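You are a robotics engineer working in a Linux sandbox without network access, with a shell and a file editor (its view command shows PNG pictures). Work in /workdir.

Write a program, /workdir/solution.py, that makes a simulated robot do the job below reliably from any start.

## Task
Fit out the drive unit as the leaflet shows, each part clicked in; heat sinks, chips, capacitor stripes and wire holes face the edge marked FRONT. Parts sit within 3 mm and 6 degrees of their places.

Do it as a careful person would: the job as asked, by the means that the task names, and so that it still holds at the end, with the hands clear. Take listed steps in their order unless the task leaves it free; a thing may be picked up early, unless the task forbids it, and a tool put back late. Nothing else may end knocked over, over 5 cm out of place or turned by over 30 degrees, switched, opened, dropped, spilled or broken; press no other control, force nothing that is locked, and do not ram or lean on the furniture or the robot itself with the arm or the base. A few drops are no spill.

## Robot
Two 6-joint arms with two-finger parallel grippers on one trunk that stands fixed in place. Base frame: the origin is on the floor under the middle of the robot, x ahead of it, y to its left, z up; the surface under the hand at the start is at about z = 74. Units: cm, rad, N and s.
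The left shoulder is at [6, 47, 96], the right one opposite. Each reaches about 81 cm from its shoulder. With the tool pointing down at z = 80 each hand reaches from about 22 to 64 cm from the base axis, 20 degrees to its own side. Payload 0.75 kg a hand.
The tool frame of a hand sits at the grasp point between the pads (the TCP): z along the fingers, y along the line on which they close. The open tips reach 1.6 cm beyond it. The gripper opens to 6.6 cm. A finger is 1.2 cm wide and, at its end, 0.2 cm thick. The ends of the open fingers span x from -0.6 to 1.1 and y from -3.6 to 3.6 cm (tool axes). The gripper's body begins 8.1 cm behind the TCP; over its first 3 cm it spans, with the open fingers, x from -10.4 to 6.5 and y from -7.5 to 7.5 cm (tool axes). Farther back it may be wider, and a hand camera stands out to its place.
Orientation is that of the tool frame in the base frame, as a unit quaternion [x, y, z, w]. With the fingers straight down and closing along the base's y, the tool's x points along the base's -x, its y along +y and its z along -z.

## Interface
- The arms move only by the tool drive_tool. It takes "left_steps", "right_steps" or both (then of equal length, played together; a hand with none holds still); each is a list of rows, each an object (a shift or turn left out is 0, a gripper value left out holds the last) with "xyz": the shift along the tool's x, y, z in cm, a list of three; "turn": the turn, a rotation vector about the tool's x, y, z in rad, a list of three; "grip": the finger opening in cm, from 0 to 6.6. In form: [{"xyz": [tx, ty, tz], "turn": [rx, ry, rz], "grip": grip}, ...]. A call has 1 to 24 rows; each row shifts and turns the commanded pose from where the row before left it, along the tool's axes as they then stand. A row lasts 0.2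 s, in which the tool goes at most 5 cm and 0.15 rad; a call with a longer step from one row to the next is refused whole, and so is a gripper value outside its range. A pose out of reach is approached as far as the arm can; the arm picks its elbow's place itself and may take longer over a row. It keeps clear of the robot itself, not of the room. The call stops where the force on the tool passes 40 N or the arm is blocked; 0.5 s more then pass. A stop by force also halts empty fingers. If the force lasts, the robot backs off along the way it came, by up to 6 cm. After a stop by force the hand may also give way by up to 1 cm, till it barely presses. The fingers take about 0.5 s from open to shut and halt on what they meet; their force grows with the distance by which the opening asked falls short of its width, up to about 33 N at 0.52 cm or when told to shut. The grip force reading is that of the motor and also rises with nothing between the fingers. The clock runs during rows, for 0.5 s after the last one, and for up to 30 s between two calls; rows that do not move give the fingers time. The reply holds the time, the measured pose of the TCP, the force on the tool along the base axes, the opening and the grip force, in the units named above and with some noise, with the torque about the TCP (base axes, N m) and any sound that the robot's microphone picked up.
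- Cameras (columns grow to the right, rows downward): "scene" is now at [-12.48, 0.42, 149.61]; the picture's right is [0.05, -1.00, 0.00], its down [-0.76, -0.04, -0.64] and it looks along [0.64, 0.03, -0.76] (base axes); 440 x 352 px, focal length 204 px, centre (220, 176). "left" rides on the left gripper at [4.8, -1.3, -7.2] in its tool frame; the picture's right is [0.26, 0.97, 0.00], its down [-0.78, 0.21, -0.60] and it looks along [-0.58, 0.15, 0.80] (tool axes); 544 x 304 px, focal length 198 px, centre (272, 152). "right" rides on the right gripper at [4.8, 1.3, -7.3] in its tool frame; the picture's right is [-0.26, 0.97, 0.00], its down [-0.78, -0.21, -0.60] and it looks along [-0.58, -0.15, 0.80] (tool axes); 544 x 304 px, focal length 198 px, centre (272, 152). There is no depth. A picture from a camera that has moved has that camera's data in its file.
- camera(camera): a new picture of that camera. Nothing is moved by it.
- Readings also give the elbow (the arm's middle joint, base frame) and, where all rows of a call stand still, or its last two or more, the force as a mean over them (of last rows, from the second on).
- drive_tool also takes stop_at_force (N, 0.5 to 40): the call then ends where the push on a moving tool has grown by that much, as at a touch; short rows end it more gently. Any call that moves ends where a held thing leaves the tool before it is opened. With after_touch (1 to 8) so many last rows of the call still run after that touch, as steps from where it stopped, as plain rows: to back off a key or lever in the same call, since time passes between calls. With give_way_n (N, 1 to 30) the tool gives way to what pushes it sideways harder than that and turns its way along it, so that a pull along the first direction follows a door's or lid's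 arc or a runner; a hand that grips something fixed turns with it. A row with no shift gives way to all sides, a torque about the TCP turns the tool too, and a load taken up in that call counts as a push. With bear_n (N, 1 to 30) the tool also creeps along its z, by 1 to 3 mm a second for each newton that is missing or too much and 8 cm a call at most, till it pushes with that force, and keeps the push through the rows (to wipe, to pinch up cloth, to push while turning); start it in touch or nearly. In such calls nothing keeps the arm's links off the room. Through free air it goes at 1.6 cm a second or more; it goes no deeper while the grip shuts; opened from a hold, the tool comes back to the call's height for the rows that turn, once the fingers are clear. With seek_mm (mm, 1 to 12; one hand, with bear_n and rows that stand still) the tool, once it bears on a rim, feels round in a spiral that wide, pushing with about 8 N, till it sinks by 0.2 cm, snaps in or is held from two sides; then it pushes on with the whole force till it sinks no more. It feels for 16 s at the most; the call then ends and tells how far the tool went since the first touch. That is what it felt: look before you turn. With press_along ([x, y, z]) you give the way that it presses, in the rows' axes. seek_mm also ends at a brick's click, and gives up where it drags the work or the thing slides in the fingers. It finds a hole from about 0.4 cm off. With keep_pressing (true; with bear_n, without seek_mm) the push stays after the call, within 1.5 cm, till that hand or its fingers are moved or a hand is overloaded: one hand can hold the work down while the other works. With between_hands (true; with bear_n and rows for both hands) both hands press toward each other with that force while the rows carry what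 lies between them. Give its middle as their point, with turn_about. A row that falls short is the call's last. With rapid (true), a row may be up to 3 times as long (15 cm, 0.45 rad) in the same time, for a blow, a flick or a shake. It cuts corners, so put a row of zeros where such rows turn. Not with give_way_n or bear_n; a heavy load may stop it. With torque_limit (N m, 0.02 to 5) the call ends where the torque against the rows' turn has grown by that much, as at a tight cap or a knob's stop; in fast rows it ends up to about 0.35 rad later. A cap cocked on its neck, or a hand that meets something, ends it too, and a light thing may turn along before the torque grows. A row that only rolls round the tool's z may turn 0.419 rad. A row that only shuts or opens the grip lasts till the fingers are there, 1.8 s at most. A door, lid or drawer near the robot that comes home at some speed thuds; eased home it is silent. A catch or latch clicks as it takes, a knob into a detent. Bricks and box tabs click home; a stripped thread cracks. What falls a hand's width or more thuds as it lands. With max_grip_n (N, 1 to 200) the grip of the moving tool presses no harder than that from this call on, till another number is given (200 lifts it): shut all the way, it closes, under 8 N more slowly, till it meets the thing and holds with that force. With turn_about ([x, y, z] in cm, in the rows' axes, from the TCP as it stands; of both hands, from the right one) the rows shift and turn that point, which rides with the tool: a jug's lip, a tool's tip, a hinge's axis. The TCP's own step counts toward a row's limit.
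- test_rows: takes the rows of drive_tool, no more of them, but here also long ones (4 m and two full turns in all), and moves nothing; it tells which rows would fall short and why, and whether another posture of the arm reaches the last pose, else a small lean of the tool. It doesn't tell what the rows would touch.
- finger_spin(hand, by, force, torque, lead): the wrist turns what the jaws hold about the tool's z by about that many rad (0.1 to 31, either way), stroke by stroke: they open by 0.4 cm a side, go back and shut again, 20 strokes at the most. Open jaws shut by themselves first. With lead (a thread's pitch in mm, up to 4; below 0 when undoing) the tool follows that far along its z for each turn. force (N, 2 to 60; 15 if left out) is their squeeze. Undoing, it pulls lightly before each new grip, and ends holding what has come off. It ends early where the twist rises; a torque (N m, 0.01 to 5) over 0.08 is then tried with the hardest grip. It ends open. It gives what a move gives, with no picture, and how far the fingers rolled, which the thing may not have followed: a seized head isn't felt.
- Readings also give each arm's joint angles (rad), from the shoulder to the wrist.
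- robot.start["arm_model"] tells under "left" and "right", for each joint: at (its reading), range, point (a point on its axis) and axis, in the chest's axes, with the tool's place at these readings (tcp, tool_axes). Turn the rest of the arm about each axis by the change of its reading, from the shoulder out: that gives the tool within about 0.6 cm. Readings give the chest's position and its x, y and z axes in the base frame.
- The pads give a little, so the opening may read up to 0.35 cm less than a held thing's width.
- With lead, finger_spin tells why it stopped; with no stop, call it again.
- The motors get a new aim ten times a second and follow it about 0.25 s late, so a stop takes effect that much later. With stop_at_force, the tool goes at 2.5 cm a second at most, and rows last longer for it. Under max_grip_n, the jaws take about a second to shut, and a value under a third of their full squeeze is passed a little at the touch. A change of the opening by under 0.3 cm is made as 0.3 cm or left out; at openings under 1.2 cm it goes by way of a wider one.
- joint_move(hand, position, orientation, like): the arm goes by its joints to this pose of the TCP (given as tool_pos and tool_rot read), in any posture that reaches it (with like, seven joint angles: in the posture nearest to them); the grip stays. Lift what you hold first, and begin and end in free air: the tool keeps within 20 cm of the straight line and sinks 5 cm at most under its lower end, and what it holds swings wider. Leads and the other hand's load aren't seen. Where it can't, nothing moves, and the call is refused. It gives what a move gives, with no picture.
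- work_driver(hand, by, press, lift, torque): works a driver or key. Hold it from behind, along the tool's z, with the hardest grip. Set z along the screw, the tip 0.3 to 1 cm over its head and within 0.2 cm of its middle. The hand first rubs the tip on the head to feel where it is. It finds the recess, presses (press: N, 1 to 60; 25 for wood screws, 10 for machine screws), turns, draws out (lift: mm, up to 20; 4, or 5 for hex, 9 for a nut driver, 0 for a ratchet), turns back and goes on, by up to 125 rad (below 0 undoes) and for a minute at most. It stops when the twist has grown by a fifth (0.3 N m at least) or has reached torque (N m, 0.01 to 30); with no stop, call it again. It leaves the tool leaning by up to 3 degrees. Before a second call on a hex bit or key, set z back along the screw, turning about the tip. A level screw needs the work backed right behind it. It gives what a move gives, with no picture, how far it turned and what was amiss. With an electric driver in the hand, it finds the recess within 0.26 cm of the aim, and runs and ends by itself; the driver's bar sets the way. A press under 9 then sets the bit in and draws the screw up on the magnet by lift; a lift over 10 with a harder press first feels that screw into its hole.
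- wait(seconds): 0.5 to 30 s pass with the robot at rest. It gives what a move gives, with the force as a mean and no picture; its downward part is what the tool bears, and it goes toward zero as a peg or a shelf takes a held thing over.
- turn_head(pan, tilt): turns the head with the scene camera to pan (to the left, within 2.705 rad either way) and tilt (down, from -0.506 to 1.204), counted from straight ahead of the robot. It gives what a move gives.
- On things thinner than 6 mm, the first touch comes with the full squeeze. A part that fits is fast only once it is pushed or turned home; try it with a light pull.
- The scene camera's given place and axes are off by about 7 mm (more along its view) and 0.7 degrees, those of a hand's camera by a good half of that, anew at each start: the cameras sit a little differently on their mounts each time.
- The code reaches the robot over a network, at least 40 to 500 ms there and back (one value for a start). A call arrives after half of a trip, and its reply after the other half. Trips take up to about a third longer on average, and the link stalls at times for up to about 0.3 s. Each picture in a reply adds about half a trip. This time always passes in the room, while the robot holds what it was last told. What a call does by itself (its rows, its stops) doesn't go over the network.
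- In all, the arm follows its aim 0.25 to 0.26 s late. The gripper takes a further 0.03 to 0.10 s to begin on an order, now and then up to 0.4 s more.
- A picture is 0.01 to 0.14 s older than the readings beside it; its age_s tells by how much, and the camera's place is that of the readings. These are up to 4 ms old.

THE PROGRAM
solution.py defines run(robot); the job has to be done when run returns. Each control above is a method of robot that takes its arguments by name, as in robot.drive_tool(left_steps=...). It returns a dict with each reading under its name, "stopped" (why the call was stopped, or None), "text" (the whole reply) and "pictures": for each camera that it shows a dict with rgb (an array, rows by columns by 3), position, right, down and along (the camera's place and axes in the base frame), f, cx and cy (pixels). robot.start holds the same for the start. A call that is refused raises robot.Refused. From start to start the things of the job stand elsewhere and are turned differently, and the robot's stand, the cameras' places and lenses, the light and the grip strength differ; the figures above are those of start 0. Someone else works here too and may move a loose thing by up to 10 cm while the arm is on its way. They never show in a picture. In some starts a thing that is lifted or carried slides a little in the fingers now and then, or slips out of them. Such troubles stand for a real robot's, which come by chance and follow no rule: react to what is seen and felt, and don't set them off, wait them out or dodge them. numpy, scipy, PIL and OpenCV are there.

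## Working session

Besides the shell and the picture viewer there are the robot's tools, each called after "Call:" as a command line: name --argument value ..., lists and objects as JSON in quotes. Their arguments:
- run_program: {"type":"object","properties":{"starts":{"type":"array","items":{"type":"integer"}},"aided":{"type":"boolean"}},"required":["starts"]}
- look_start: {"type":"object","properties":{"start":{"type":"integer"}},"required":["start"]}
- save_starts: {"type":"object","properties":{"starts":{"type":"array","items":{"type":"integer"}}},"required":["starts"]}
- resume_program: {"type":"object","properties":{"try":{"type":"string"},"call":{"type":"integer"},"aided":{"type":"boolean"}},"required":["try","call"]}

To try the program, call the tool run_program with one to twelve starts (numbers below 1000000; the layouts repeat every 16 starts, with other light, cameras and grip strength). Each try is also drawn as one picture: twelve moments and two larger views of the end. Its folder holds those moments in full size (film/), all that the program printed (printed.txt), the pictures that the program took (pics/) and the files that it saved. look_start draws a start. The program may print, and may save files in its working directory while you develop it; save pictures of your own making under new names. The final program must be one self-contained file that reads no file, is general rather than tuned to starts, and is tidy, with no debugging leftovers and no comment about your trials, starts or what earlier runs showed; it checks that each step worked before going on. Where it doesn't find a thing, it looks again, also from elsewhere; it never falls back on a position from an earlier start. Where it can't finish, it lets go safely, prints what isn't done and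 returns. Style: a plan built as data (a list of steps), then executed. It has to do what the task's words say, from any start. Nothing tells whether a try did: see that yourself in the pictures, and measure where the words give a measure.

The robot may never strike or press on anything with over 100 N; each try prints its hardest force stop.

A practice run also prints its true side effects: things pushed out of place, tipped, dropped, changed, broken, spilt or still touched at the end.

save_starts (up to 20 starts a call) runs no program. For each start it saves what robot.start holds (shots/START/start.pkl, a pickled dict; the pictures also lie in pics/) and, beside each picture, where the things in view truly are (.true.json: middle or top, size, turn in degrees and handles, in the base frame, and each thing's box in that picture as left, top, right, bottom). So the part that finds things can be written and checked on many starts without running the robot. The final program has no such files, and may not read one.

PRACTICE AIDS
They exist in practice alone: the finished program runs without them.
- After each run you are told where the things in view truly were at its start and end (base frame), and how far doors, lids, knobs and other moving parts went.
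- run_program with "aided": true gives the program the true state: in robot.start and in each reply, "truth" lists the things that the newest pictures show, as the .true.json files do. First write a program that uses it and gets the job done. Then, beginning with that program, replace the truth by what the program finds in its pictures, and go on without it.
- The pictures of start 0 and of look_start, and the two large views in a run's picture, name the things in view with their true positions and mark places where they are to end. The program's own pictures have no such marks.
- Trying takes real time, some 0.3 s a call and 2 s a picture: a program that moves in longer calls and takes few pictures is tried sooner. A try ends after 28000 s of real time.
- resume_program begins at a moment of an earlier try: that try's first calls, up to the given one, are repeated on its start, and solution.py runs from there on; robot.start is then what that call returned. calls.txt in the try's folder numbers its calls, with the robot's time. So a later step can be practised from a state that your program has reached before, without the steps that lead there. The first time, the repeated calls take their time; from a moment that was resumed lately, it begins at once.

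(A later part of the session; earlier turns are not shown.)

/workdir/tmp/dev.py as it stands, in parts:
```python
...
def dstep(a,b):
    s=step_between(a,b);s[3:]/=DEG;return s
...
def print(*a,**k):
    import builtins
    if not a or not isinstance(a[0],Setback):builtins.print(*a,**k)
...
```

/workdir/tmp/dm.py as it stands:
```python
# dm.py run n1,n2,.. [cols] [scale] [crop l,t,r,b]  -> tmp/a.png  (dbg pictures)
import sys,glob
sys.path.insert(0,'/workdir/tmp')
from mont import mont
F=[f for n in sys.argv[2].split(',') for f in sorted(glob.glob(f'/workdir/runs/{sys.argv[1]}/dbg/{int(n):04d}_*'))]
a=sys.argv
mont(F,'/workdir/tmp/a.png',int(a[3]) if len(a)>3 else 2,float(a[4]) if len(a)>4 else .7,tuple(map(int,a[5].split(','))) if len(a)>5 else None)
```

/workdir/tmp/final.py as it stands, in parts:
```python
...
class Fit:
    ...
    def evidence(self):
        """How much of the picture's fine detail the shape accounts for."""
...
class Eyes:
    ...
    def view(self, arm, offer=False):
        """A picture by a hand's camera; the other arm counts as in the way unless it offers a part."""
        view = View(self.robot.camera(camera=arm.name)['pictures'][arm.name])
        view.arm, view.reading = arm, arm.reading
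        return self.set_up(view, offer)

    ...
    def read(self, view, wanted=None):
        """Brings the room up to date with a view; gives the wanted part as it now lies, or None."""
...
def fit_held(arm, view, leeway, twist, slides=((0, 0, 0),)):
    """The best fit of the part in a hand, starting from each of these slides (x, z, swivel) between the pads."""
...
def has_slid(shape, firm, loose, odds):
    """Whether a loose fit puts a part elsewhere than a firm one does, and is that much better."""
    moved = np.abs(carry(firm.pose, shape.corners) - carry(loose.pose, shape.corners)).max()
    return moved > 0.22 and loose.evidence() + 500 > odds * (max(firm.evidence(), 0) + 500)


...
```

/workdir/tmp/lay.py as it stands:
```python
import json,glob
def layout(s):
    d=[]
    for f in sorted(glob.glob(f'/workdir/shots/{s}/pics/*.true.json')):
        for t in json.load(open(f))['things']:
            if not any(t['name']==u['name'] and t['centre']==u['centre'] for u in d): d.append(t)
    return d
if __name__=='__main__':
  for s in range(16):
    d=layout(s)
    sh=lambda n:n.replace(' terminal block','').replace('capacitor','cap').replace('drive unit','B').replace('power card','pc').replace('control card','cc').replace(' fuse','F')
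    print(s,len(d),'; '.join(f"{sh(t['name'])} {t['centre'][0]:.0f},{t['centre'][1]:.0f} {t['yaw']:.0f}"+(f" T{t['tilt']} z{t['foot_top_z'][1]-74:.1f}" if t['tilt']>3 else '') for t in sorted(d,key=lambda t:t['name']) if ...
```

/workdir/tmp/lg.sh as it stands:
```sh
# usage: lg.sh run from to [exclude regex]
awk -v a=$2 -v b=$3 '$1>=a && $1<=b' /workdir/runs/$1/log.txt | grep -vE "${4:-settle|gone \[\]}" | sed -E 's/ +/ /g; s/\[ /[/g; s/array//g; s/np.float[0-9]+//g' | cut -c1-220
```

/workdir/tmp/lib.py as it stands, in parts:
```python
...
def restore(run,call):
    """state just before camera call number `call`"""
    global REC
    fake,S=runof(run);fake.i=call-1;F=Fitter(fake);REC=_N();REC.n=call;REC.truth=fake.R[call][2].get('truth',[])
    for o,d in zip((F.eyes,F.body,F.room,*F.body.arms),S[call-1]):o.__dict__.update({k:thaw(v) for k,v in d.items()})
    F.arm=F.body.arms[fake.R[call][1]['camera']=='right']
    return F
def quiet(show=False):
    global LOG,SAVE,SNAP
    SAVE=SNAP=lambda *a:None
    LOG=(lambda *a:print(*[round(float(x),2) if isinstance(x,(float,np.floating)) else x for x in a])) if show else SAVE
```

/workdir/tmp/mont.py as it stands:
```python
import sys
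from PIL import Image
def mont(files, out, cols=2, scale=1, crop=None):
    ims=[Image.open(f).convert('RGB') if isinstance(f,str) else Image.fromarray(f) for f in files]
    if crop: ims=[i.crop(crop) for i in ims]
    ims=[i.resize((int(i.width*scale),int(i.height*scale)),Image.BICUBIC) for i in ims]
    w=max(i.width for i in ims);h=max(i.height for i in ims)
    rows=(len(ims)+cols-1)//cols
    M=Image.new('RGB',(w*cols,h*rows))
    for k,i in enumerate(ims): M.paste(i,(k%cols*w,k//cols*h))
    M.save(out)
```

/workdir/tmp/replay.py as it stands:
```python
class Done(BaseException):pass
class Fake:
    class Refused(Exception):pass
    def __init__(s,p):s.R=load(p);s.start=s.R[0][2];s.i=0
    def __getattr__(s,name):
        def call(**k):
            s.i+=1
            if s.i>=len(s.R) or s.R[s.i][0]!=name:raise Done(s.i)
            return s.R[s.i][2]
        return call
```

```bash
cd /workdir && sh tmp/lg.sh 035_start165 395 720 "settle|gone \[\]|press|board|tray|slot|cost|offered|meeting|hold" | cut -c1-130 | head -70; sed -n '/    def read(/,/def look_over/p' src/g_eyes.py | grep -v '#D$'
```

```text
397 601 over [0.05 -0.05 1.96 -0.22 -0.14 -0.17]
410 615 << ['heard: snap']
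413 617 SEEN relay True [0.06 -0. 0.01 0.17 -0.65 -0.58] lean 20.95 [('true', ([0. , -0.2, 0. ]), -1.0, 0)]
415 621 STEP Step(part='relay', x=-6.2, y=2.2) cpu 45.85
415 621 plan 2 11.92 pick 7.9 skew -27.0 right close[0. -1. 0.] along[0.61 0. -0.79] tip[0.3 0. 2.1]
415 621 scant 0 3.16 pick 3.16 skew 0.0 ('right', 'close[-1. 0. 0.] along[0. -0.44 -0.9 ] tip[0. -0.1 2.8]')
420 636 wanted ('relay', 0.88, 3.9, ([-0.15, 0.39, -0.04, -0.05, 0.07, -0.66]), 1)
425 643 shut 1.67 1.8 [-0.05 0.04 0.05 -0.06 -0.06 -0.3 ]
429 648 move 0 1.68 1
435 658 over [0.07 0.09 2.17 -0.03 -0.18 -0.05]
451 675 << ['heard: snap']
454 677 SEEN relay True [-0. -0.08 0.05 -0.26 0.85 0.8 ] lean 26.05 [('true', ([0. , -0.2, 0. ]), 0.0, 1)]
456 681 STEP Step(part='relay', x=-1.4, y=2.2) cpu 50.26
456 681 look at [60.49 11.2 75.5 ] 0
460 690 look at [41.91 10.15 79.3 ] 0
462 693 look at [38.45 10.54 75.5 ] 0
466 698 look at [36.6 11.23 75.5 ] 1
468 702 look at [31.03 31.52 75.5 ] 0
470 705 look at [51.49 21.59 76.8 ] 0
472 708 blob [58.67 20.43 75.5 ] ('blue fuse', ([59.48, 21.9 , 74.29]), 'up', ([0., 1., -0.]), 0.91, 1.3, 1)
472 708 look at [46.59 12.85 75.9 ] 0
474 710 look at [41.16 12.85 75.9 ] 0
476 712 look at [35.26 -7.11 77.9 ] 0
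479 719 look at [57.78 -28.51 75.5 ] 0
481 723 look at [50.71 -31.47 75.5 ] 0
483 725 look at [43.19 -33.47 75.5 ] 0
485 727 look at [37.08 -35.64 75.5 ] 0
487 728 look at [42.94 -36.59 75.5 ] 0
489 730 look at [40.49 8.61 77.9 ] 1
491 733 blob [37.64 9.65 77.9 ] ('relay', ([38.61, 10.12, 75.81]), 'up', ([-0.01, 0.99, -0.11]), 0.67, 3.7, 2)
491 733 look at [48.09 4.25 79.4 ] 0
493 737 blob [48.37 -0.17 77.9 ] ('relay', ([47.79, 1.04, 78.8 ]), 'up', ([-0.03, 0.02, 1. ]), 0.85, 1.6, 1)
493 737 blob [48.44 5.13 77.9 ] ('relay', ([47.95, 5.76, 78.69]), 'up', ([0.01, -0.01, 1. ]), 0.85, 1.8, 1)
493 737 look at [37.64 9.65 77.9 ] 1
495 740 look at [47.09 0.07 77.9 ] 0
497 742 blob [48.4 0.28 77.9 ] ('relay', ([47.87, 1.03, 78.46]), 'up', ([-0., -0., 1.]), 0.85, 1.6, 2)
497 742 blob [48.51 5.22 77.9 ] ('relay', ([48.08, 5.88, 78.32]), 'up', ([0.04, -0.03, 1. ]), 0.82, 1.2, 2)
497 742 look at [34. 44. 75.5] 0
499 747 look at [48. 44. 75.5] 0
501 749 blob [48.86 42.6 75.5 ] ('red fuse', ([49.64, 43.66, 74.52]), 'up', ([-0., 1., -0.]), 0.92, 0.9, 1)
501 749 look at [34. -44. 75.5] 0
503 751 look at [48. -44. 75.5] 0
505 754 look at [61.02 -9.47 75.5 ] 0
507 757 look at [43.82 7.5 77.9 ] 0
510 764 blob [48.48 4.81 77.9 ] ('relay', ([47.75, 5.86, 78.78]), 'up', ([0.01, 0.01, 1. ]), 0.87, 1.8, 1)
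510 764 look at [48.54 -0.71 77.9 ] 1
513 772 look at [40.64 4.87 77.4 ] 0
516 781 blob [48.47 4.59 77.9 ] ('relay', ([47.69, 5.78, 78.65]), 'up', ([-0.02, 0.02, 1. ]), 0.81, 1.5, 1)
516 781 look at [50.64 4.84 77.4 ] 0
518 783 blob [46.23 -2.41 77.9 ] ('relay', ([47.7 , 0.33, 78.26]), 'up', ([-0.96, 0.26, 0.04]), 0.83, 1.2, 2)
518 783 blob [47.87 6.15 81.7 ] ('relay', ([47.97, 5.75, 78.43]), 'up', ([-0.05, -0.01, 1. ]), 0.88, 1.2, 3)
518 783 look at [40.62 -4.13 77.4 ] 0
521 792 look at [50.62 -4.16 77.4 ] 0
523 794 look at [40.6 -13.13 77.4 ] 0
525 796 look at [50.6 -13.16 77.4 ] 0
527 799 look at [24. 48. 75.5] 0
529 801 look at [40. 48. 75.5] 0
531 803 look at [56. 48. 75.5] 0
533 806 blob [48.37 43.24 75.5 ] ('red fuse', ([49.3 , 43.83, 74.6 ]), 'up', ([0., 1., 0.]), 0.95, 1.3, 1)
533 806 blob [49.84 44.87 75.5 ] None
533 806 look at [72. 48. 75.5] 0
535 809 look at [24. 32. 75.5] 0
537 813 look at [36.58 12.75 77.9 ] 1
539 816 look at [40. 32. 75.5] 0
541 819 look at [56. 32. 75.5] 0
543 821 blob [66.46 27.53 75.5 ] None
543 821 look at [72. 32. 75.5] 0
545 824 look at [24. 16. 75.5] 0
547 828 look at [40. 16. 75.5] 0
549 830 blob [46.4 11.29 81.7 ] ('4-way terminal block', ([48.01, 7.52, 76.45]), 'up', ([-0.05, 0.94, -0.34]), 0.62, 1.1, 2)
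    def read(self, view, wanted=None):
        """Brings the room up to date with a view; gives the wanted part as it now lies, or None."""
        room = self.room
        if view.share_of(board_shape(room.filled), room.board) > 0.07:
            self.sight_board(view)
        if room.tray is not None and view.share_of(TRAY, room.tray) > 0.07:
            self.sight_tray(view)
        scan = Scan(view, room)
        if wanted:
            too_many = self.listed() - self.needed()
            room.parts = [part for part in room.parts if part is not wanted and (
                part.name not in too_many or norm(part.middle - wanted.middle) > 6.5)]
            self.follow_neighbours(scan, wanted.middle)
            scan.expect()
            pixel = view.pixels(carry(inverse(view.pose), wanted.middle))
            wanted = scan.recognise({rival.name for rival in wanted.rivals}, pixel, wanted)
            if wanted:
                room.add(wanted)
        scan.expect()
        room.parts = [part for part in room.parts if part is wanted or not scan.lacks(part)]
        if room.tray is not None:
            self.read_slots(scan, room.tray)
        for blob in scan.blobs():
            self.explain(scan, blob)
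        return wanted

    def follow_neighbours(self, scan, place):
        """Corrects the places of the parts round a place."""
        for part in [part for part in self.room.parts if norm(part.middle - place) < 6.5]:
            self.room.parts.remove(part)
            scan.expect()
            seen = scan.follow(part)
            if seen.score and seen.match > 0.7 and norm(seen.middle - part.middle) < 1.5:
                for rival, shift in itertools.product(part.rivals, [(seen.middle - part.middle) * (1, 1, 0)]):
                    rival.pose = shifted(rival.pose, shift)
            self.room.parts.append(part)

    def read_slots(self, scan, tray):
        """Lists the cards that stand in the tray, which also tell which way round it lies."""
        for quarter, (name, x, y) in itertools.product(range(4), SLOTS):
            turned = tray @ pose_of(rot=rot_z(quarter * np.pi / 2))
            card = self.room.lying(name, turned @ pose_of((x, y, SLOT_FLOOR)))
            near = norm(card.middle - scan.view.pose[:3, 3]) < 24
            if name in self.missing() and near and not self.known(card.middle) and len(scan.shown(card)[0]) > 500:
                card = scan.refine(card, reach=14)
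                if card.score and card.match > 0.75:
                    card.rivals, card.looks, self.room.tray = [card], 1, turned
                    self.room.add(card)

    def explain(self, scan, blob):
        """Lists the part that a spot shows, or keeps the spot for a nearer look."""
        sight, missing = blob.place - scan.view.pose[:3, 3], self.missing()
        on_board = self.room.off_board(blob.place) < 0
        names = [name for name in blob.names if name in missing or not on_board]
        if not names or self.known(blob.place) or norm(sight) > 45:
            return
        if blob.whole and norm(sight) < 24 and sight[2] < -0.65 * norm(sight):
            part = scan.recognise(names, blob.pixel)
            if part and (self.known(part.middle) or part.name not in missing and self.near_alike(part)):
                return
            plain = part and part.match > 0.7 + 0.05 * on_board and part.gain > 1.4
            if plain or part and part.name in missing and not on_board:
                self.room.add(part)
                scan.expect()
                return
        self.hints.append((norm(sight) + 10 * on_board, blob))

    def known(self, place):
        """Whether a known part, loose or fitted, lies at a place."""
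        room = self.room
        things = [(part.shape, part.pose) for part in room.parts]
        things += [(KINDS[step.part].shape, room.board @ seat_of(step)) for step in room.filled]
        return any(distances(box_of(pose, shape.low, shape.high), place) < 0.4 for shape, pose in things)

    def near_alike(self, part):
        return any(other.kind.paint == part.kind.paint and norm(other.middle - part.middle) < 4
                   for other in self.room.parts)

    def needed(self):
        return Counter(step.part for step in PLAN if step not in self.room.filled)

    def listed(self):
        parts = self.room.parts + [arm.part for arm in self.body.arms if arm.part]
        return Counter(part.name for part in parts if not part.hopeless)

    def missing(self):
        return self.needed() - self.listed()

    def look_at(self, place, unlike=()):
        """A near view of a place by a free hand, or None."""
        body = self.body
        for distance, arm in itertools.product((10, 15, 20), sorted(body.arms, key=lambda arm: -arm.side * place[1])):
            if norm(body.other(arm).pose[:3, 3] - place) < 30:
                body.park(body.other(arm))
            pose = body.viewpoint(arm, place, distance, unlike)
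            if pose is not None:
                body.travel(arm, pose, OPEN)
                return self.view(arm)
        return None

    def places(self, names, thorough):
        """Where to look for parts of these names, the likeliest places first."""
        def hinted(within, most):
            for _ in range(most):
                hints = [hint for hint in self.hints if hint[0] < within and not self.known(hint[1].place)
                         and set(hint[1].names) & set(self.missing()) & names]
                if hints:
                    place = min(hints, key=lambda hint: hint[0])[1].place
                    self.hints = [hint for hint in self.hints if norm(hint[1].place - place) > 3]
                    yield place

        yield from self.lost
        yield from hinted(34, 3)
        blobs = sorted(self.overview().blobs(afar=True), key=lambda blob: (not names & set(blob.names), -blob.place[1]))
        yield from (blob.place for blob in blobs if self.room.off_board(blob.place) > 0 and abs(blob.place[1]) < 57)
        yield from hinted(45 if thorough else 24, 8)
        yield from (np.array([x, 44 * side, TABLE + 1.5]) for side in (1, -1) for x in (34, 48))
        yield from hinted(45 if thorough else 24, 4)
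        if thorough:
            over = carry(self.room.board, list(itertools.product((-9, 0, 9), (-5, 5), [PCB + 1])))
            around = [(x, y, TABLE + 1.5) for y in range(48, -49, -16) for x in (24, 40, 56, 72)]
            for place in itertools.chain(over, around):
                yield np.array(place)
                yield from hinted(34, 2)

    def search(self, name=None):
        """Looks round for all parts that are still to be fitted, or everywhere for one of a name."""
        def found():
            within_reach = {part.name for part in self.room.parts if not part.hopeless}
            return name in within_reach if name else not self.missing()

        if name and not found():
            # The part may have been taken for another of its colour.
            paint = KINDS[name].paint
            self.room.parts = [part for part in self.room.parts if part.name == name or part.kind.paint != paint]
        looks = []
        for place in self.places({name} if name else set(KINDS), bool(name)) if self.lost or not found() else ():
            sights = [sight for spot, sight in looks if norm(spot - place) < 3]
            if len(sights) < 2 and not self.known(place):
                view = self.look_at(place, sights)
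                if view:
                    looks.append((place, place - view.pose[:3, 3]))
                    self.read(view)
            if found():
                break
        self.lost = []
        for part in [part for part in self.room.parts if part.name == name and not found()]:
            self.make_sure(part)

    def look_over(self, step):
```

```bash
cd /workdir && sh tmp/lg.sh 035_start165 590 700 "settle|gone \[\]|press|board|tray|slot|cost|offered|meeting|hold" | cut -c1-130 | head -24; ls runs/035_start165/dbg | awk -F_ '$1>=64 && $1<=84 || $1>=460&&$1<=470' | tr '\n' ' '; python3 tmp/dm.py 035_start165 68,78,83,466 2 0.75
```

```text
590 912 look at [40. -48. 75.5] 0
592 915 look at [56. -48. 75.5] 0
594 921 look at [72. -48. 75.5] 0
596 927 SETBACK no relay is in sight
596 927 look at [27.37 -6.28 75.5 ] 0
598 932 blob [27.6 -5.15 75.5 ] ('choke', ([27.83, -5.46, 74.84]), 'up', ([0., -0., 1.]), 0.85, 3.1, 1)
600 936 look at [36.64 11.22 75.5 ] 0
602 940 blob [40.43 10.1 75.5 ] ('relay', ([38.27, 10.99, 75.76]), 'up', ([0. , 1. , 0.03]), 0.87, 3.9, 3)
602 940 blob [42.54 8.25 77.9 ] None
602 940 plan 1 5.5 pick 0.31 skew 0.0 left close[-1. 0. 0.] along[0. -0.87 0.5 ] tip[0. -0.4 1.6]
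604 946 wanted ('relay', 0.79, 3.9, ([0.14, 0.17, 0.07, -0.2 , 0.26, -0.22]), 1)
608 953 shut 1.67 1.8 [-0.02 -0.04 -0.06 -0. 0.04 -0.28]
611 956 move 1 5.64 247
620 972 shut 2.7 2.8 [-0.01 -0.11 0.16 -0.22 -0.14 0.1 ]
624 978 move 0 0.45 0
629 988 over [0.02 0.02 2.03 -0.22 -0.21 -0.16]
641 1000 << ['heard: snap']
644 1003 SEEN relay True [0.04 0.05 -0.06 -0.22 -0.09 -0.56] lean 16.1 [('true', ([0. , -0.2, 0. ]), -1.0, 0)]
646 1006 STEP Step(part='capacitor', x=4.5, y=2.4) cpu 79.4
646 1006 look at [48.41 23.84 76.8 ] 0
649 1013 look at [46.27 18.35 76.8 ] 0
651 1014 blob [58.28 22.11 75.5 ] ('blue fuse', ([59.22, 22.23, 74.29]), 'up', ([0., 1., -0.]), 0.92, 4.0, 1)
651 1014 look at [55.4 34.16 75.5 ] 0
655 1020 look at [31.03 31.52 75.5 ] 0
0064_read.jpg 0068_read.jpg 0078_hold.jpg 0080_hold.jpg 0083_hold.jpg 0460_read.jpg 0462_read.jpg 0464_read.jpg 0468_read.jpg 0470_read.jpg 
```

View /workdir/tmp/a.png

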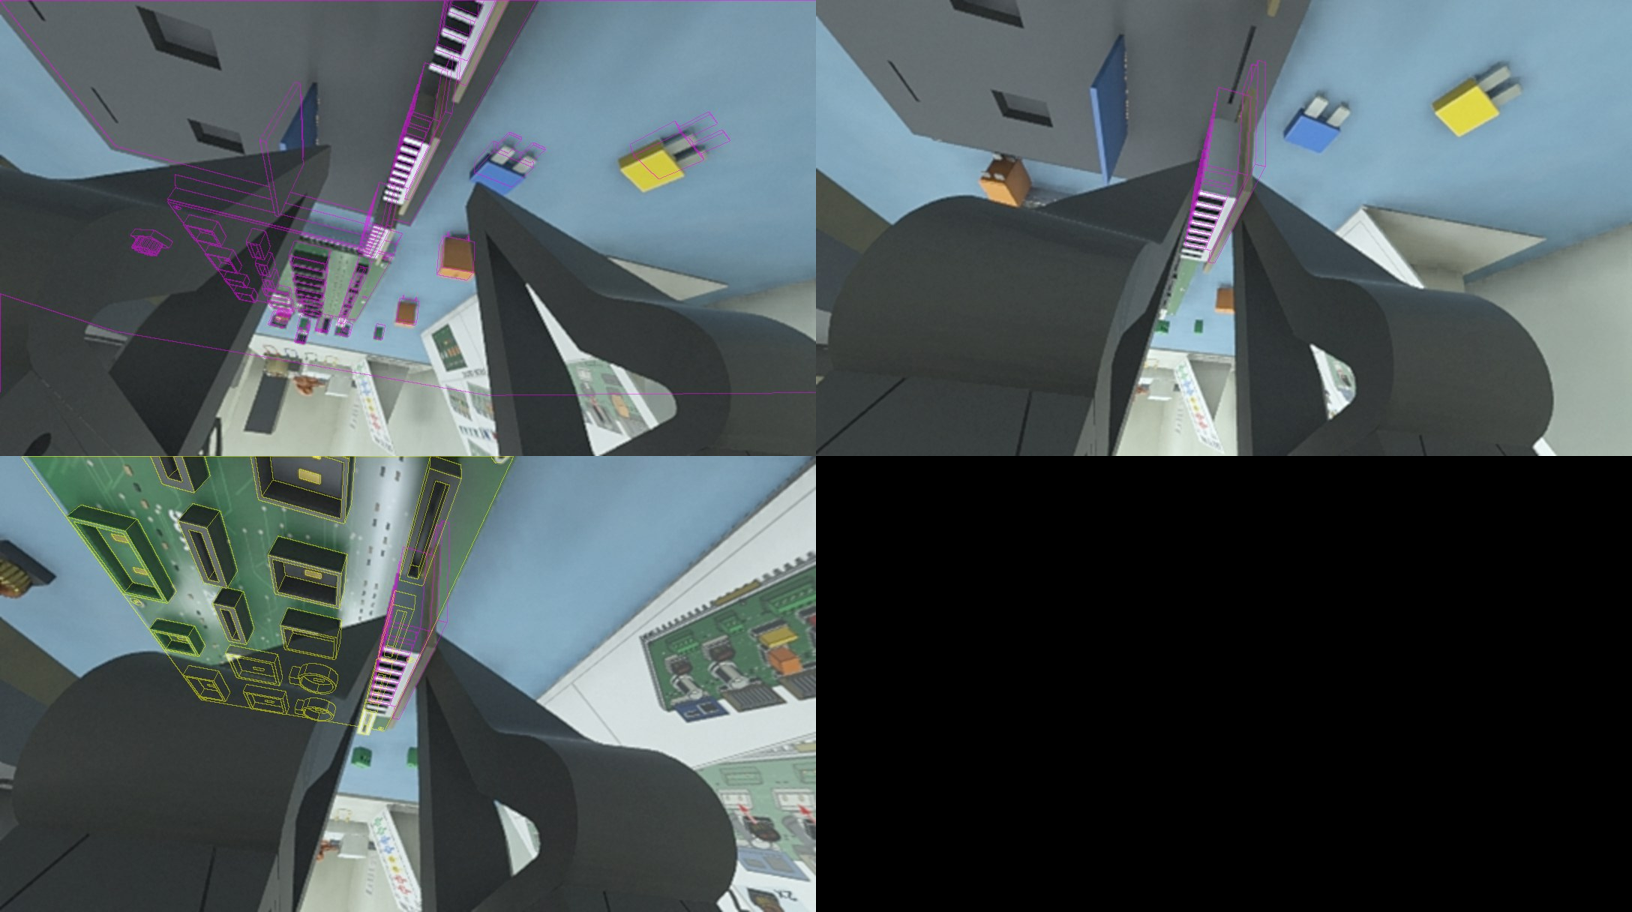

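```bash
cd /workdir && python3 tmp/dm.py 035_start165 462,464,468,602 2 0.75; sh tmp/lg.sh 035_start165 456 468 settle | cut -c1-140; cat > tmp/cg.py <<'E'
exec(open('tmp/lib.py').read())
quiet()
from multiprocessing import Pool
np.set_printoptions(precision=2,suppress=True,linewidth=170)
def one(run):
    o=[];step=''
    for l in open(f'runs/{run}/log.txt'):
        if 'STEP' in l:step=l
        if 'power' in step and ' hold ' in l:o.append(int(l.split()[0]))
    out=[]
    for c in o:
        if o.count(c)>1:continue
        F=restore(run,c);arm=F.arm;view=F.eyes.view(arm)
        firm=fit_held(arm,view,1,1);t=time.process_time()
        loose=fit_held(arm,view,4,.5,itertools.product(np.linspace(-1,1,5),np.linspace(-1,1,5),[0]))
        out.append((run,c,has_slid(arm.part.shape,firm,loose,1.1),round(firm.match,2),round(loose.match,2),round(firm.evidence()),round(loose.evidence()),dstep(firm.pose,loose.pose),time.process_time()-t))
    return out
with Pool(8) as p:R=sum(p.map(one,[d.split('/')[-1] for d in sorted(glob.glob('runs/03[25]_start*'))]),[])
print(len(R),np.mean([r[-1] for r in R]))
for r in R:
    if r[2] or r[3]<.66:print(*r[:-1])
E
python3 tmp/cg.py
```

```text
456 681 STEP Step(part='relay', x=-1.4, y=2.2) cpu 50.26
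456 681 look at [60.49 11.2 75.5 ] 0
460 690 board 0.59 19.05 [0.11 0.38 0.18 -0.03 -0.15 -0.25]
460 690 gone []
460 690 look at [41.91 10.15 79.3 ] 0
462 693 board 0.43 65.95 [0.87 0.13 0.31 0.15 -0.91 0.02]
462 693 tray 0.84 [-0.13 -0.19 0.32 -1.04 -0.12 -0.22]
462 693 gone []
462 693 look at [38.45 10.54 75.5 ] 0
464 695 board 0.47 49.38 [0.72 0.18 0.26 0.26 -0.93 -0.34]
464 695 tray 0.88 [-0.12 -0.2 0.44 -1.33 0.11 0.17]
464 695 gone []
466 698 look at [36.6 11.23 75.5 ] 1
468 702 board 0.6 6.29 [0.2 -0.05 -0.07 -0.01 -0.04 -0.08]
468 702 tray 0.77 [-0.08 -0.22 -0.01 0.26 -0.55 -0.36]
468 702 gone []
468 702 look at [31.03 31.52 75.5 ] 0
268 0.3216639568320895
032_start148 95 False 0.65 0.65 7132 7138 [ 0.01 -0.   -0.01 -0.03 -0.05  0.01]
032_start152 140 False 0.63 0.64 1072 1077 [ 0.03  0.    0.01  0.12 -0.27 -0.17]
032_start156 66 True 0.64 0.9 2375 4144 [ 0.5   0.07 -0.47 -0.18 -4.77  0.81]
032_start156 145 False 0.51 0.49 1196 1182 [-0.07 -0.01  0.01  0.04  0.09  0.13]
032_start158 128 False 0.62 0.62 1444 1435 [ 0.   -0.   -0.   -0.03  0.01 -0.02]
035_start163 56 True 0.59 0.84 704 1321 [-0.29 -0.02  0.1  -0.86 -1.57 -1.23]
035_start163 59 True 0.49 0.72 567 1063 [-0.28  0.    0.1  -0.52 -1.75 -0.83]
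035_start163 61 True 0.45 0.72 517 1136 [-0.33 -0.02  0.08 -0.66 -1.27 -0.86]
035_start165 78 True 0.59 0.9 1268 2920 [ 1.01  0.04 -0.    0.39  0.   -0.27]
035_start165 80 True 0.64 0.88 1824 3120 [ 0.77 -0.    0.1   0.22  0.89 -0.3 ]
035_start165 83 True 0.71 0.9 2168 3015 [ 0.86 -0.02  0.06 -0.13  0.51 -0.56]
035_start165 126 True 0.52 0.68 412 787 [-0.81 -0.1   0.71 -0.8   3.97 -0.2 ]
035_start165 146 False 0.41 0.43 702 674 [ 1.18 -0.04  0.23 -0.43 -2.36  0.34]
```

View /workdir/tmp/a.png

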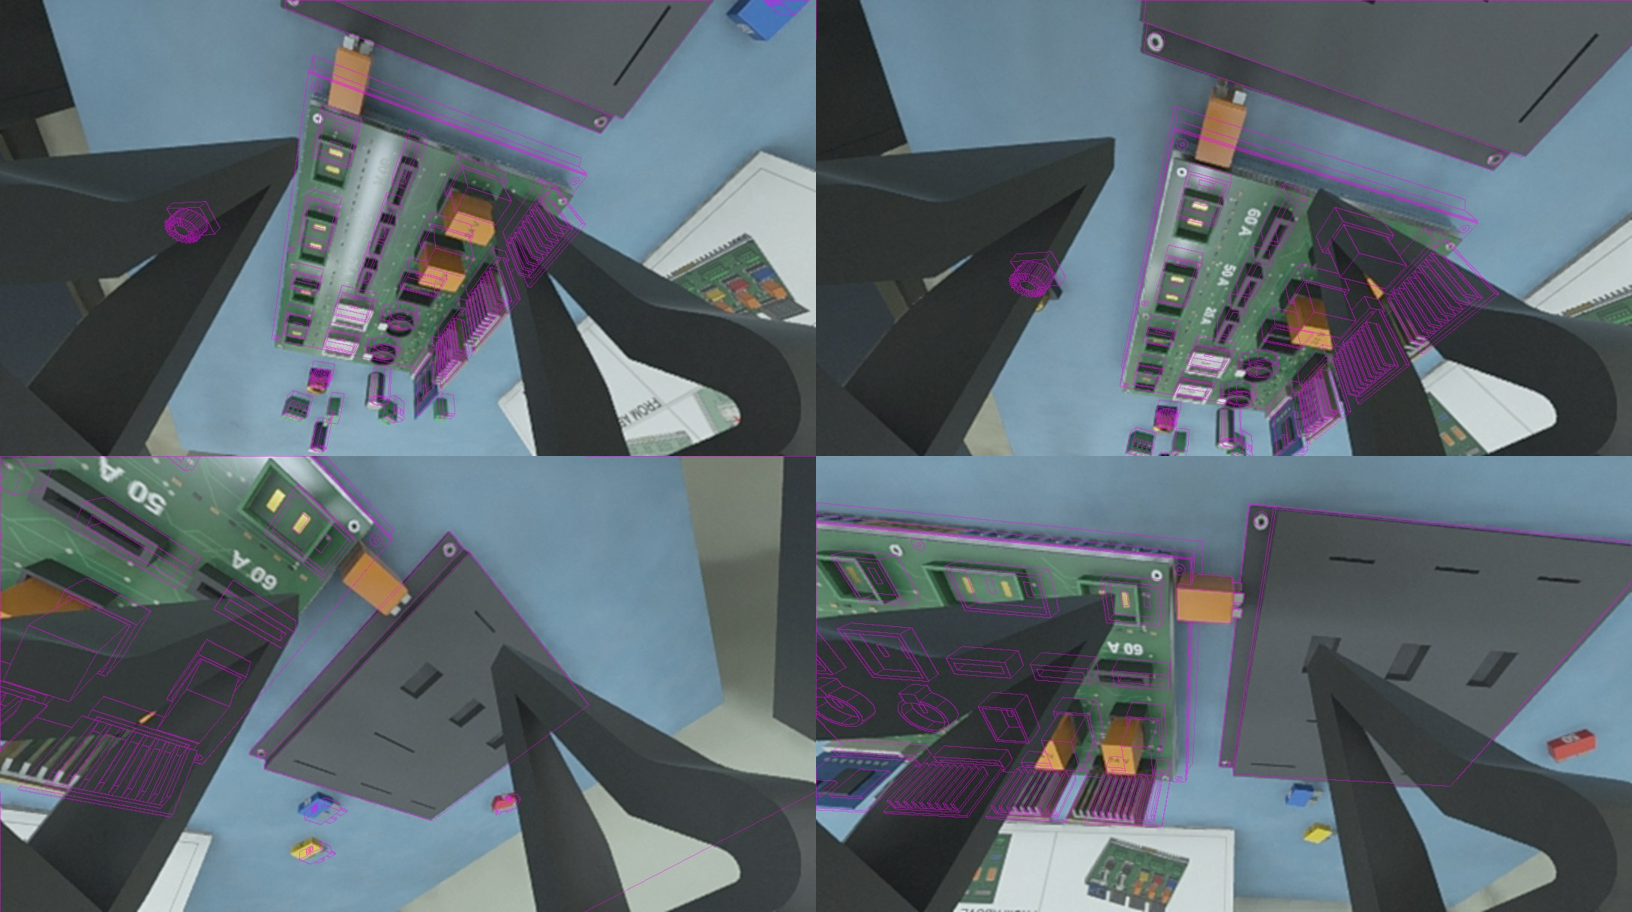

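```bash
cd /workdir && grep -n "check_hold" -A42 src/i_work.py | sed -n 1,140p
```

```text
116:    def check_hold(self, arm, leeway=0.4):
117-        """Takes a picture and corrects the pose of the part in a hand by it; raises if the part seems to have slid."""
118-        view, up = self.view_held(arm), arm.pose[2, :3]
119-        firm = fit_held(arm, view, leeway, leeway)
120-        loose = fit_held(arm, view, 4, 4, [(-up[0] * by, -up[2] * by, 0) for by in (0, 0.35, 0.7, 1.05)])
121-        if arm.part.name == 'control card':
122-            # Seen edge-on, it may have been taken far from where that was meant.
123-            slides = itertools.product(np.linspace(-1, 1, 5), np.linspace(-1, 1, 5), [0])
124-            loose = max(loose, fit_held(arm, view, 4, 0.5, slides), key=Fit.evidence)
125-        view.im = overlay(view, arm.part.shape, firm.pose); SAVE('hold', view.im)  #D
126-        if has_slid(arm.part.shape, firm, loose, 1.1 + 0.4 * self.inspections):
127-            self.unsure = True
128-            raise Setback(f'the {arm.part.name} may have slid')
129-        arm.hold = arm.mount @ firm.pose
130-        return view
131-
132-    def inspect(self, arm):
133-        """Finds how a part lies in the hand, from two pictures over the bare mat laid on each other."""
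134-        views = []
135-        for spin in (-0.25, 0.25):
136-            self.body.travel(arm, pose_of((33, 46 * arm.side, 94), rot_z(spin) @ DOWN))
137-            views.append(self.view_held(arm))
138-        view = views[1]
139-        view.rgb = cv2.addWeighted(views[0].rgb, 0.5, view.rgb, 0.5, 0)
140-        fit = fit_held(arm, view, 1, 1)
141-        for twist, swivels in ((0.7, [0]), (4, np.linspace(-0.26, 0.26, 5))):
142-            slides = itertools.product(np.linspace(-1.05, 1.05, 7), np.linspace(-1.5, 1.5, 6), swivels)
143-            looser = fit_held(arm, view, 4, twist, slides)
144-            fit = looser if has_slid(arm.part.shape, fit, looser, 1.08) else fit
145-        old = arm.hold  #D
146-        arm.hold = arm.mount @ fit.pose
147-        LOG('  INSPECTED', dstep(old, arm.hold)); SAVE('hold', overlay(view, arm.part.shape, inverse(arm.mount) @ arm.hold))  #D
148-        self.unsure, self.inspections = False, self.inspections + 1
149-
150-    def roomy_gap(self, arm, part, pose, gaps):
151-        """Of these openings the widest that leaves room round the fingers near a part, else the one with most room."""
152-        boxes = [box for box in self.room.boxes(part) if box is not BENCH]
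153-        room = clearance(boxes, placed(pose, hand_balls(arm.side, gaps)))
154-        return gaps[np.argmax(np.minimum(room, 0.5) + gaps / 5 * (room > 0.2))]
155-
156-    def pick(self, planner, planned, arm, skew, grip):
157-        body, cost = self.body, planner.pick_cost(planned, arm, planned.turned(skew), grip)
158-        before = backed_off(planned.turned(skew) @ grip.poses)
--
193:        return self.check_hold(arm, 1 + 20 * abs(skew))
194-
195-    def set_down(self, arm, pose):
196-        body, part = self.body, arm.part
197-        self.go(arm, shifted(pose @ inverse(arm.hold), LIFT * Z))
198:        self.check_hold(arm)
199-        body.settle(arm, shifted(pose @ inverse(arm.hold), 0.8 * Z), within=(1, 1, 0.6), moves=2)
200-        body.press(arm, arm.hold[:3, 3], np.r_[carry(arm.pose, arm.hold[:3, 3])[:2], pose[2, 3]], 4)
201-        self.room.put(part.name, pose_of((arm.pose @ arm.hold)[:3, 3], pose[:3, :3]))
202-        self.let_go(arm, backed_off(arm.pose), 1.4)
203-
204-    def hand_over(self, giver, pose, grip):
205-        body, taker, part, away = self.body, self.body.other(giver), giver.part, pose_of(-BACK_OFF * Z)
206-        self.go(giver, pose @ inverse(giver.hold))
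207:        self.check_hold(giver)
208-        pose, self.offers = giver.pose @ giver.hold, self.offers + 1
209-        body.travel(taker, pose @ grip.poses @ away, opening(grip.widths, 3.0))
210-        for leeway, back in ((0.6, 2.5), (0.3, 0)):
211-            view = self.eyes.view(taker, offer=True)
212-            fit = fit_offered(giver, view, pose, leeway)
213-            LOG('  offered', fit.match, dstep(pose, view.pose @ fit.pose)); SAVE('offer', overlay(view, part.shape, fit.pose))  #D
214-            if fit.match < 0.35:
215-                raise Setback(f'the {taker.name} hand does not make out the {part.name}')
216-            pose = view.pose @ fit.pose
217-            goal = pose @ grip.poses @ pose_of(-back * Z)
218-            body.glide(taker, goal, grip=opening(grip.widths, 1.3))
219-            body.settle(taker, goal, within=np.full(3, 0.12 + 0.08 * back), moves=4)
220-        if giver.gap < EMPTY or not self.take(taker, part, pose, grip, 0.1):
221-            self.let_go(taker, taker.pose @ away, max(grip.widths - taker.gap, 0) + 1.2)
222-            raise Setback(f'the {taker.name} hand missed the {part.name}')
223-        self.let_go(giver, giver.pose @ away, 1.2)
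224-        body.park(giver)
225:        self.check_hold(taker, 1.5)
226-
227-    def grip_anew(self, arm, foot):
228-        """Takes a new hold, nearer to the middle of its top, of a part that stands in its socket with its foot here."""
229-        body, part, hand = self.body, arm.part, shifted(arm.pose, (foot[2] - (arm.pose @ arm.hold)[2, 3]) * Z)
230-        pose, across = hand @ arm.hold, np.cross(hand[:3, 1], Z)
231-        rise = np.clip(foot[2] + part.shape.high[2] - carry(hand, TIP)[2] - 0.55, 0, 0.7) * (part.kind.sort != 'card')
232-        LOG('  HIGHER', rise, across @ (foot - carry(hand, PADS)))  #D
233-        shift = rise * Z + across @ (foot - carry(hand, PADS)) * across
234-        arm.part = None
235-        with suppress(Setback):
236-            body.grip(arm, opening(arm.gap, 0.8))
237-            body.settle(arm, shifted(hand, shift), within=(0.12, 0.12, 0.18))
238-        arm.part, arm.hold = part, inverse(arm.pose) @ pose
239-        body.grip(arm, 0)
240-
241-    def aim_aside(self, arm):
242-        """How far beside its socket to aim a part, which lags behind a leaning hand."""
243-        lag = {'capacitor': 0.33, 'block': 0.15, 'fuse': 0}.get(arm.part.kind.sort, 0.08)
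244-        # The camera judges worst how far the part lies along the pads, so later presses try to both sides.
245-        trial = (0, -0.18, 0.18)[len(self.room.snags) // 2 % 3] if self.presses else 0
246-        return lag * arm.pose[:3, 2] * (1, 1, 0) + trial * np.cross(arm.pose[:3, 1], Z)
247-
248-    def insert(self, arm, seat, step):
249-        body, rim, clicks = self.body, KINDS[step.part].socket.top - FLOOR, self.body.clicks
250-        self.go(arm, shifted(self.room.board @ seat @ inverse(arm.hold), LIFT * Z))
251-        for height, within in ((1.9, (0.3, 0.3, 0.7)), (0.8, (0.15, 0.15, 0.5))):
252:            view = self.check_hold(arm)
253-            pose = self.eyes.keep_board(view) @ seat
254-            SAVE('hold', overlay(view, board_shape(self.room.filled), view.fit.pose, im=view.im, col=(255, 255, 0)))  #D
255-            over = shifted(pose @ inverse(arm.hold), (rim + height) * Z)
256-            if norm((over - arm.pose)[:2, 3]) > 1:
257-                body.glide(arm, shifted(over, (arm.pose - over)[2, 3] * Z))
258-            body.settle(arm, over, arm.hold[:3, 3], within)
259-        LOG('  over', dstep(pose, arm.pose @ arm.hold))  #D
260-        # A capacitor, or a fuse held by its faces, swivels in the fingers when it is pushed hard on to the rim.
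261-        swivels = step.part == 'capacitor' or arm.part.kind.sort == 'fuse' and arm.gap < 1.5
262-        aside, free = self.aim_aside(arm), rim + (-0.3 if swivels and len(self.room.snags) < 5 else 0.15)
263-        self.presses, self.inspections, self.unsure = self.presses + 1, 0, True
264-        for holds_left in (2, 1, 0):
265-            # The thin control card would swivel in a hold beside its middle, so that only stands it in its slot.
266-            lopsided = norm(carry(inverse(arm.hold), PADS)[:2]) > 1
267-            gentle = lopsided and step.part == 'control card'
268-            force = 7 if gentle else min(27 + 3 * (self.presses - holds_left), 28)
269-            try:
270-                body.press(arm, arm.hold[:3, 3], pose[:3, 3] + aside, force, 0.2 if gentle else 0.7, rim, free)
271-            except Setback:
272-                if body.clicks == clicks:
273-                    raise
274-            reached = arm.pose @ arm.hold
275-            LOG('  SEEN', step.part, body.clicks > clicks, dstep(pose, reached), 'lean', np.arccos(-arm.pose[2, 2]) / DEG, truly(step, arm))  #D
276-            if body.clicks > clicks:
277-                self.clicked.append(step)
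278-                break
279-            entered = -0.15 < (reached - pose)[2, 3] < free + (0.15 if gentle else -0.27)
280-            poor_hold = lopsided or lowest_tip(arm, arm.pose) < pose[2, 3] + rim + 0.3
281-            if not (entered and poor_hold and holds_left) and body.lift(arm):
282-                self.room.snags.append(pose @ inverse(arm.hold))
283-                raise Setback(f'the {step.part} did not click in')
284-            if holds_left:
285-                self.grip_anew(arm, np.r_[pose[:2, 3], reached[2, 3]])
286-        self.room.mark(step, True)
287-        self.room.snags = []
288-        self.let_go(arm, backed_off(arm.pose))
```

```bash
cd /workdir; cat tmp/final.sh; ls runs | tail -30
```

```text
cd /workdir; cat src/[a-y]_*.py | grep -v '#D$' > tmp/final.py; python3 -m py_compile tmp/final.py && cp tmp/final.py solution.py
031_start144
031_start145
031_start146
031_start150
032_start147
032_start148
032_start149
032_start151
032_start152
032_start153
032_start154
032_start155
032_start156
032_start157
032_start158
032_start159
033_start152
034_start152
035_start160
035_start161
035_start162
035_start163
035_start164
035_start165
035_start166
035_start167
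035_start168
035_start169
035_start170
035_start171
```

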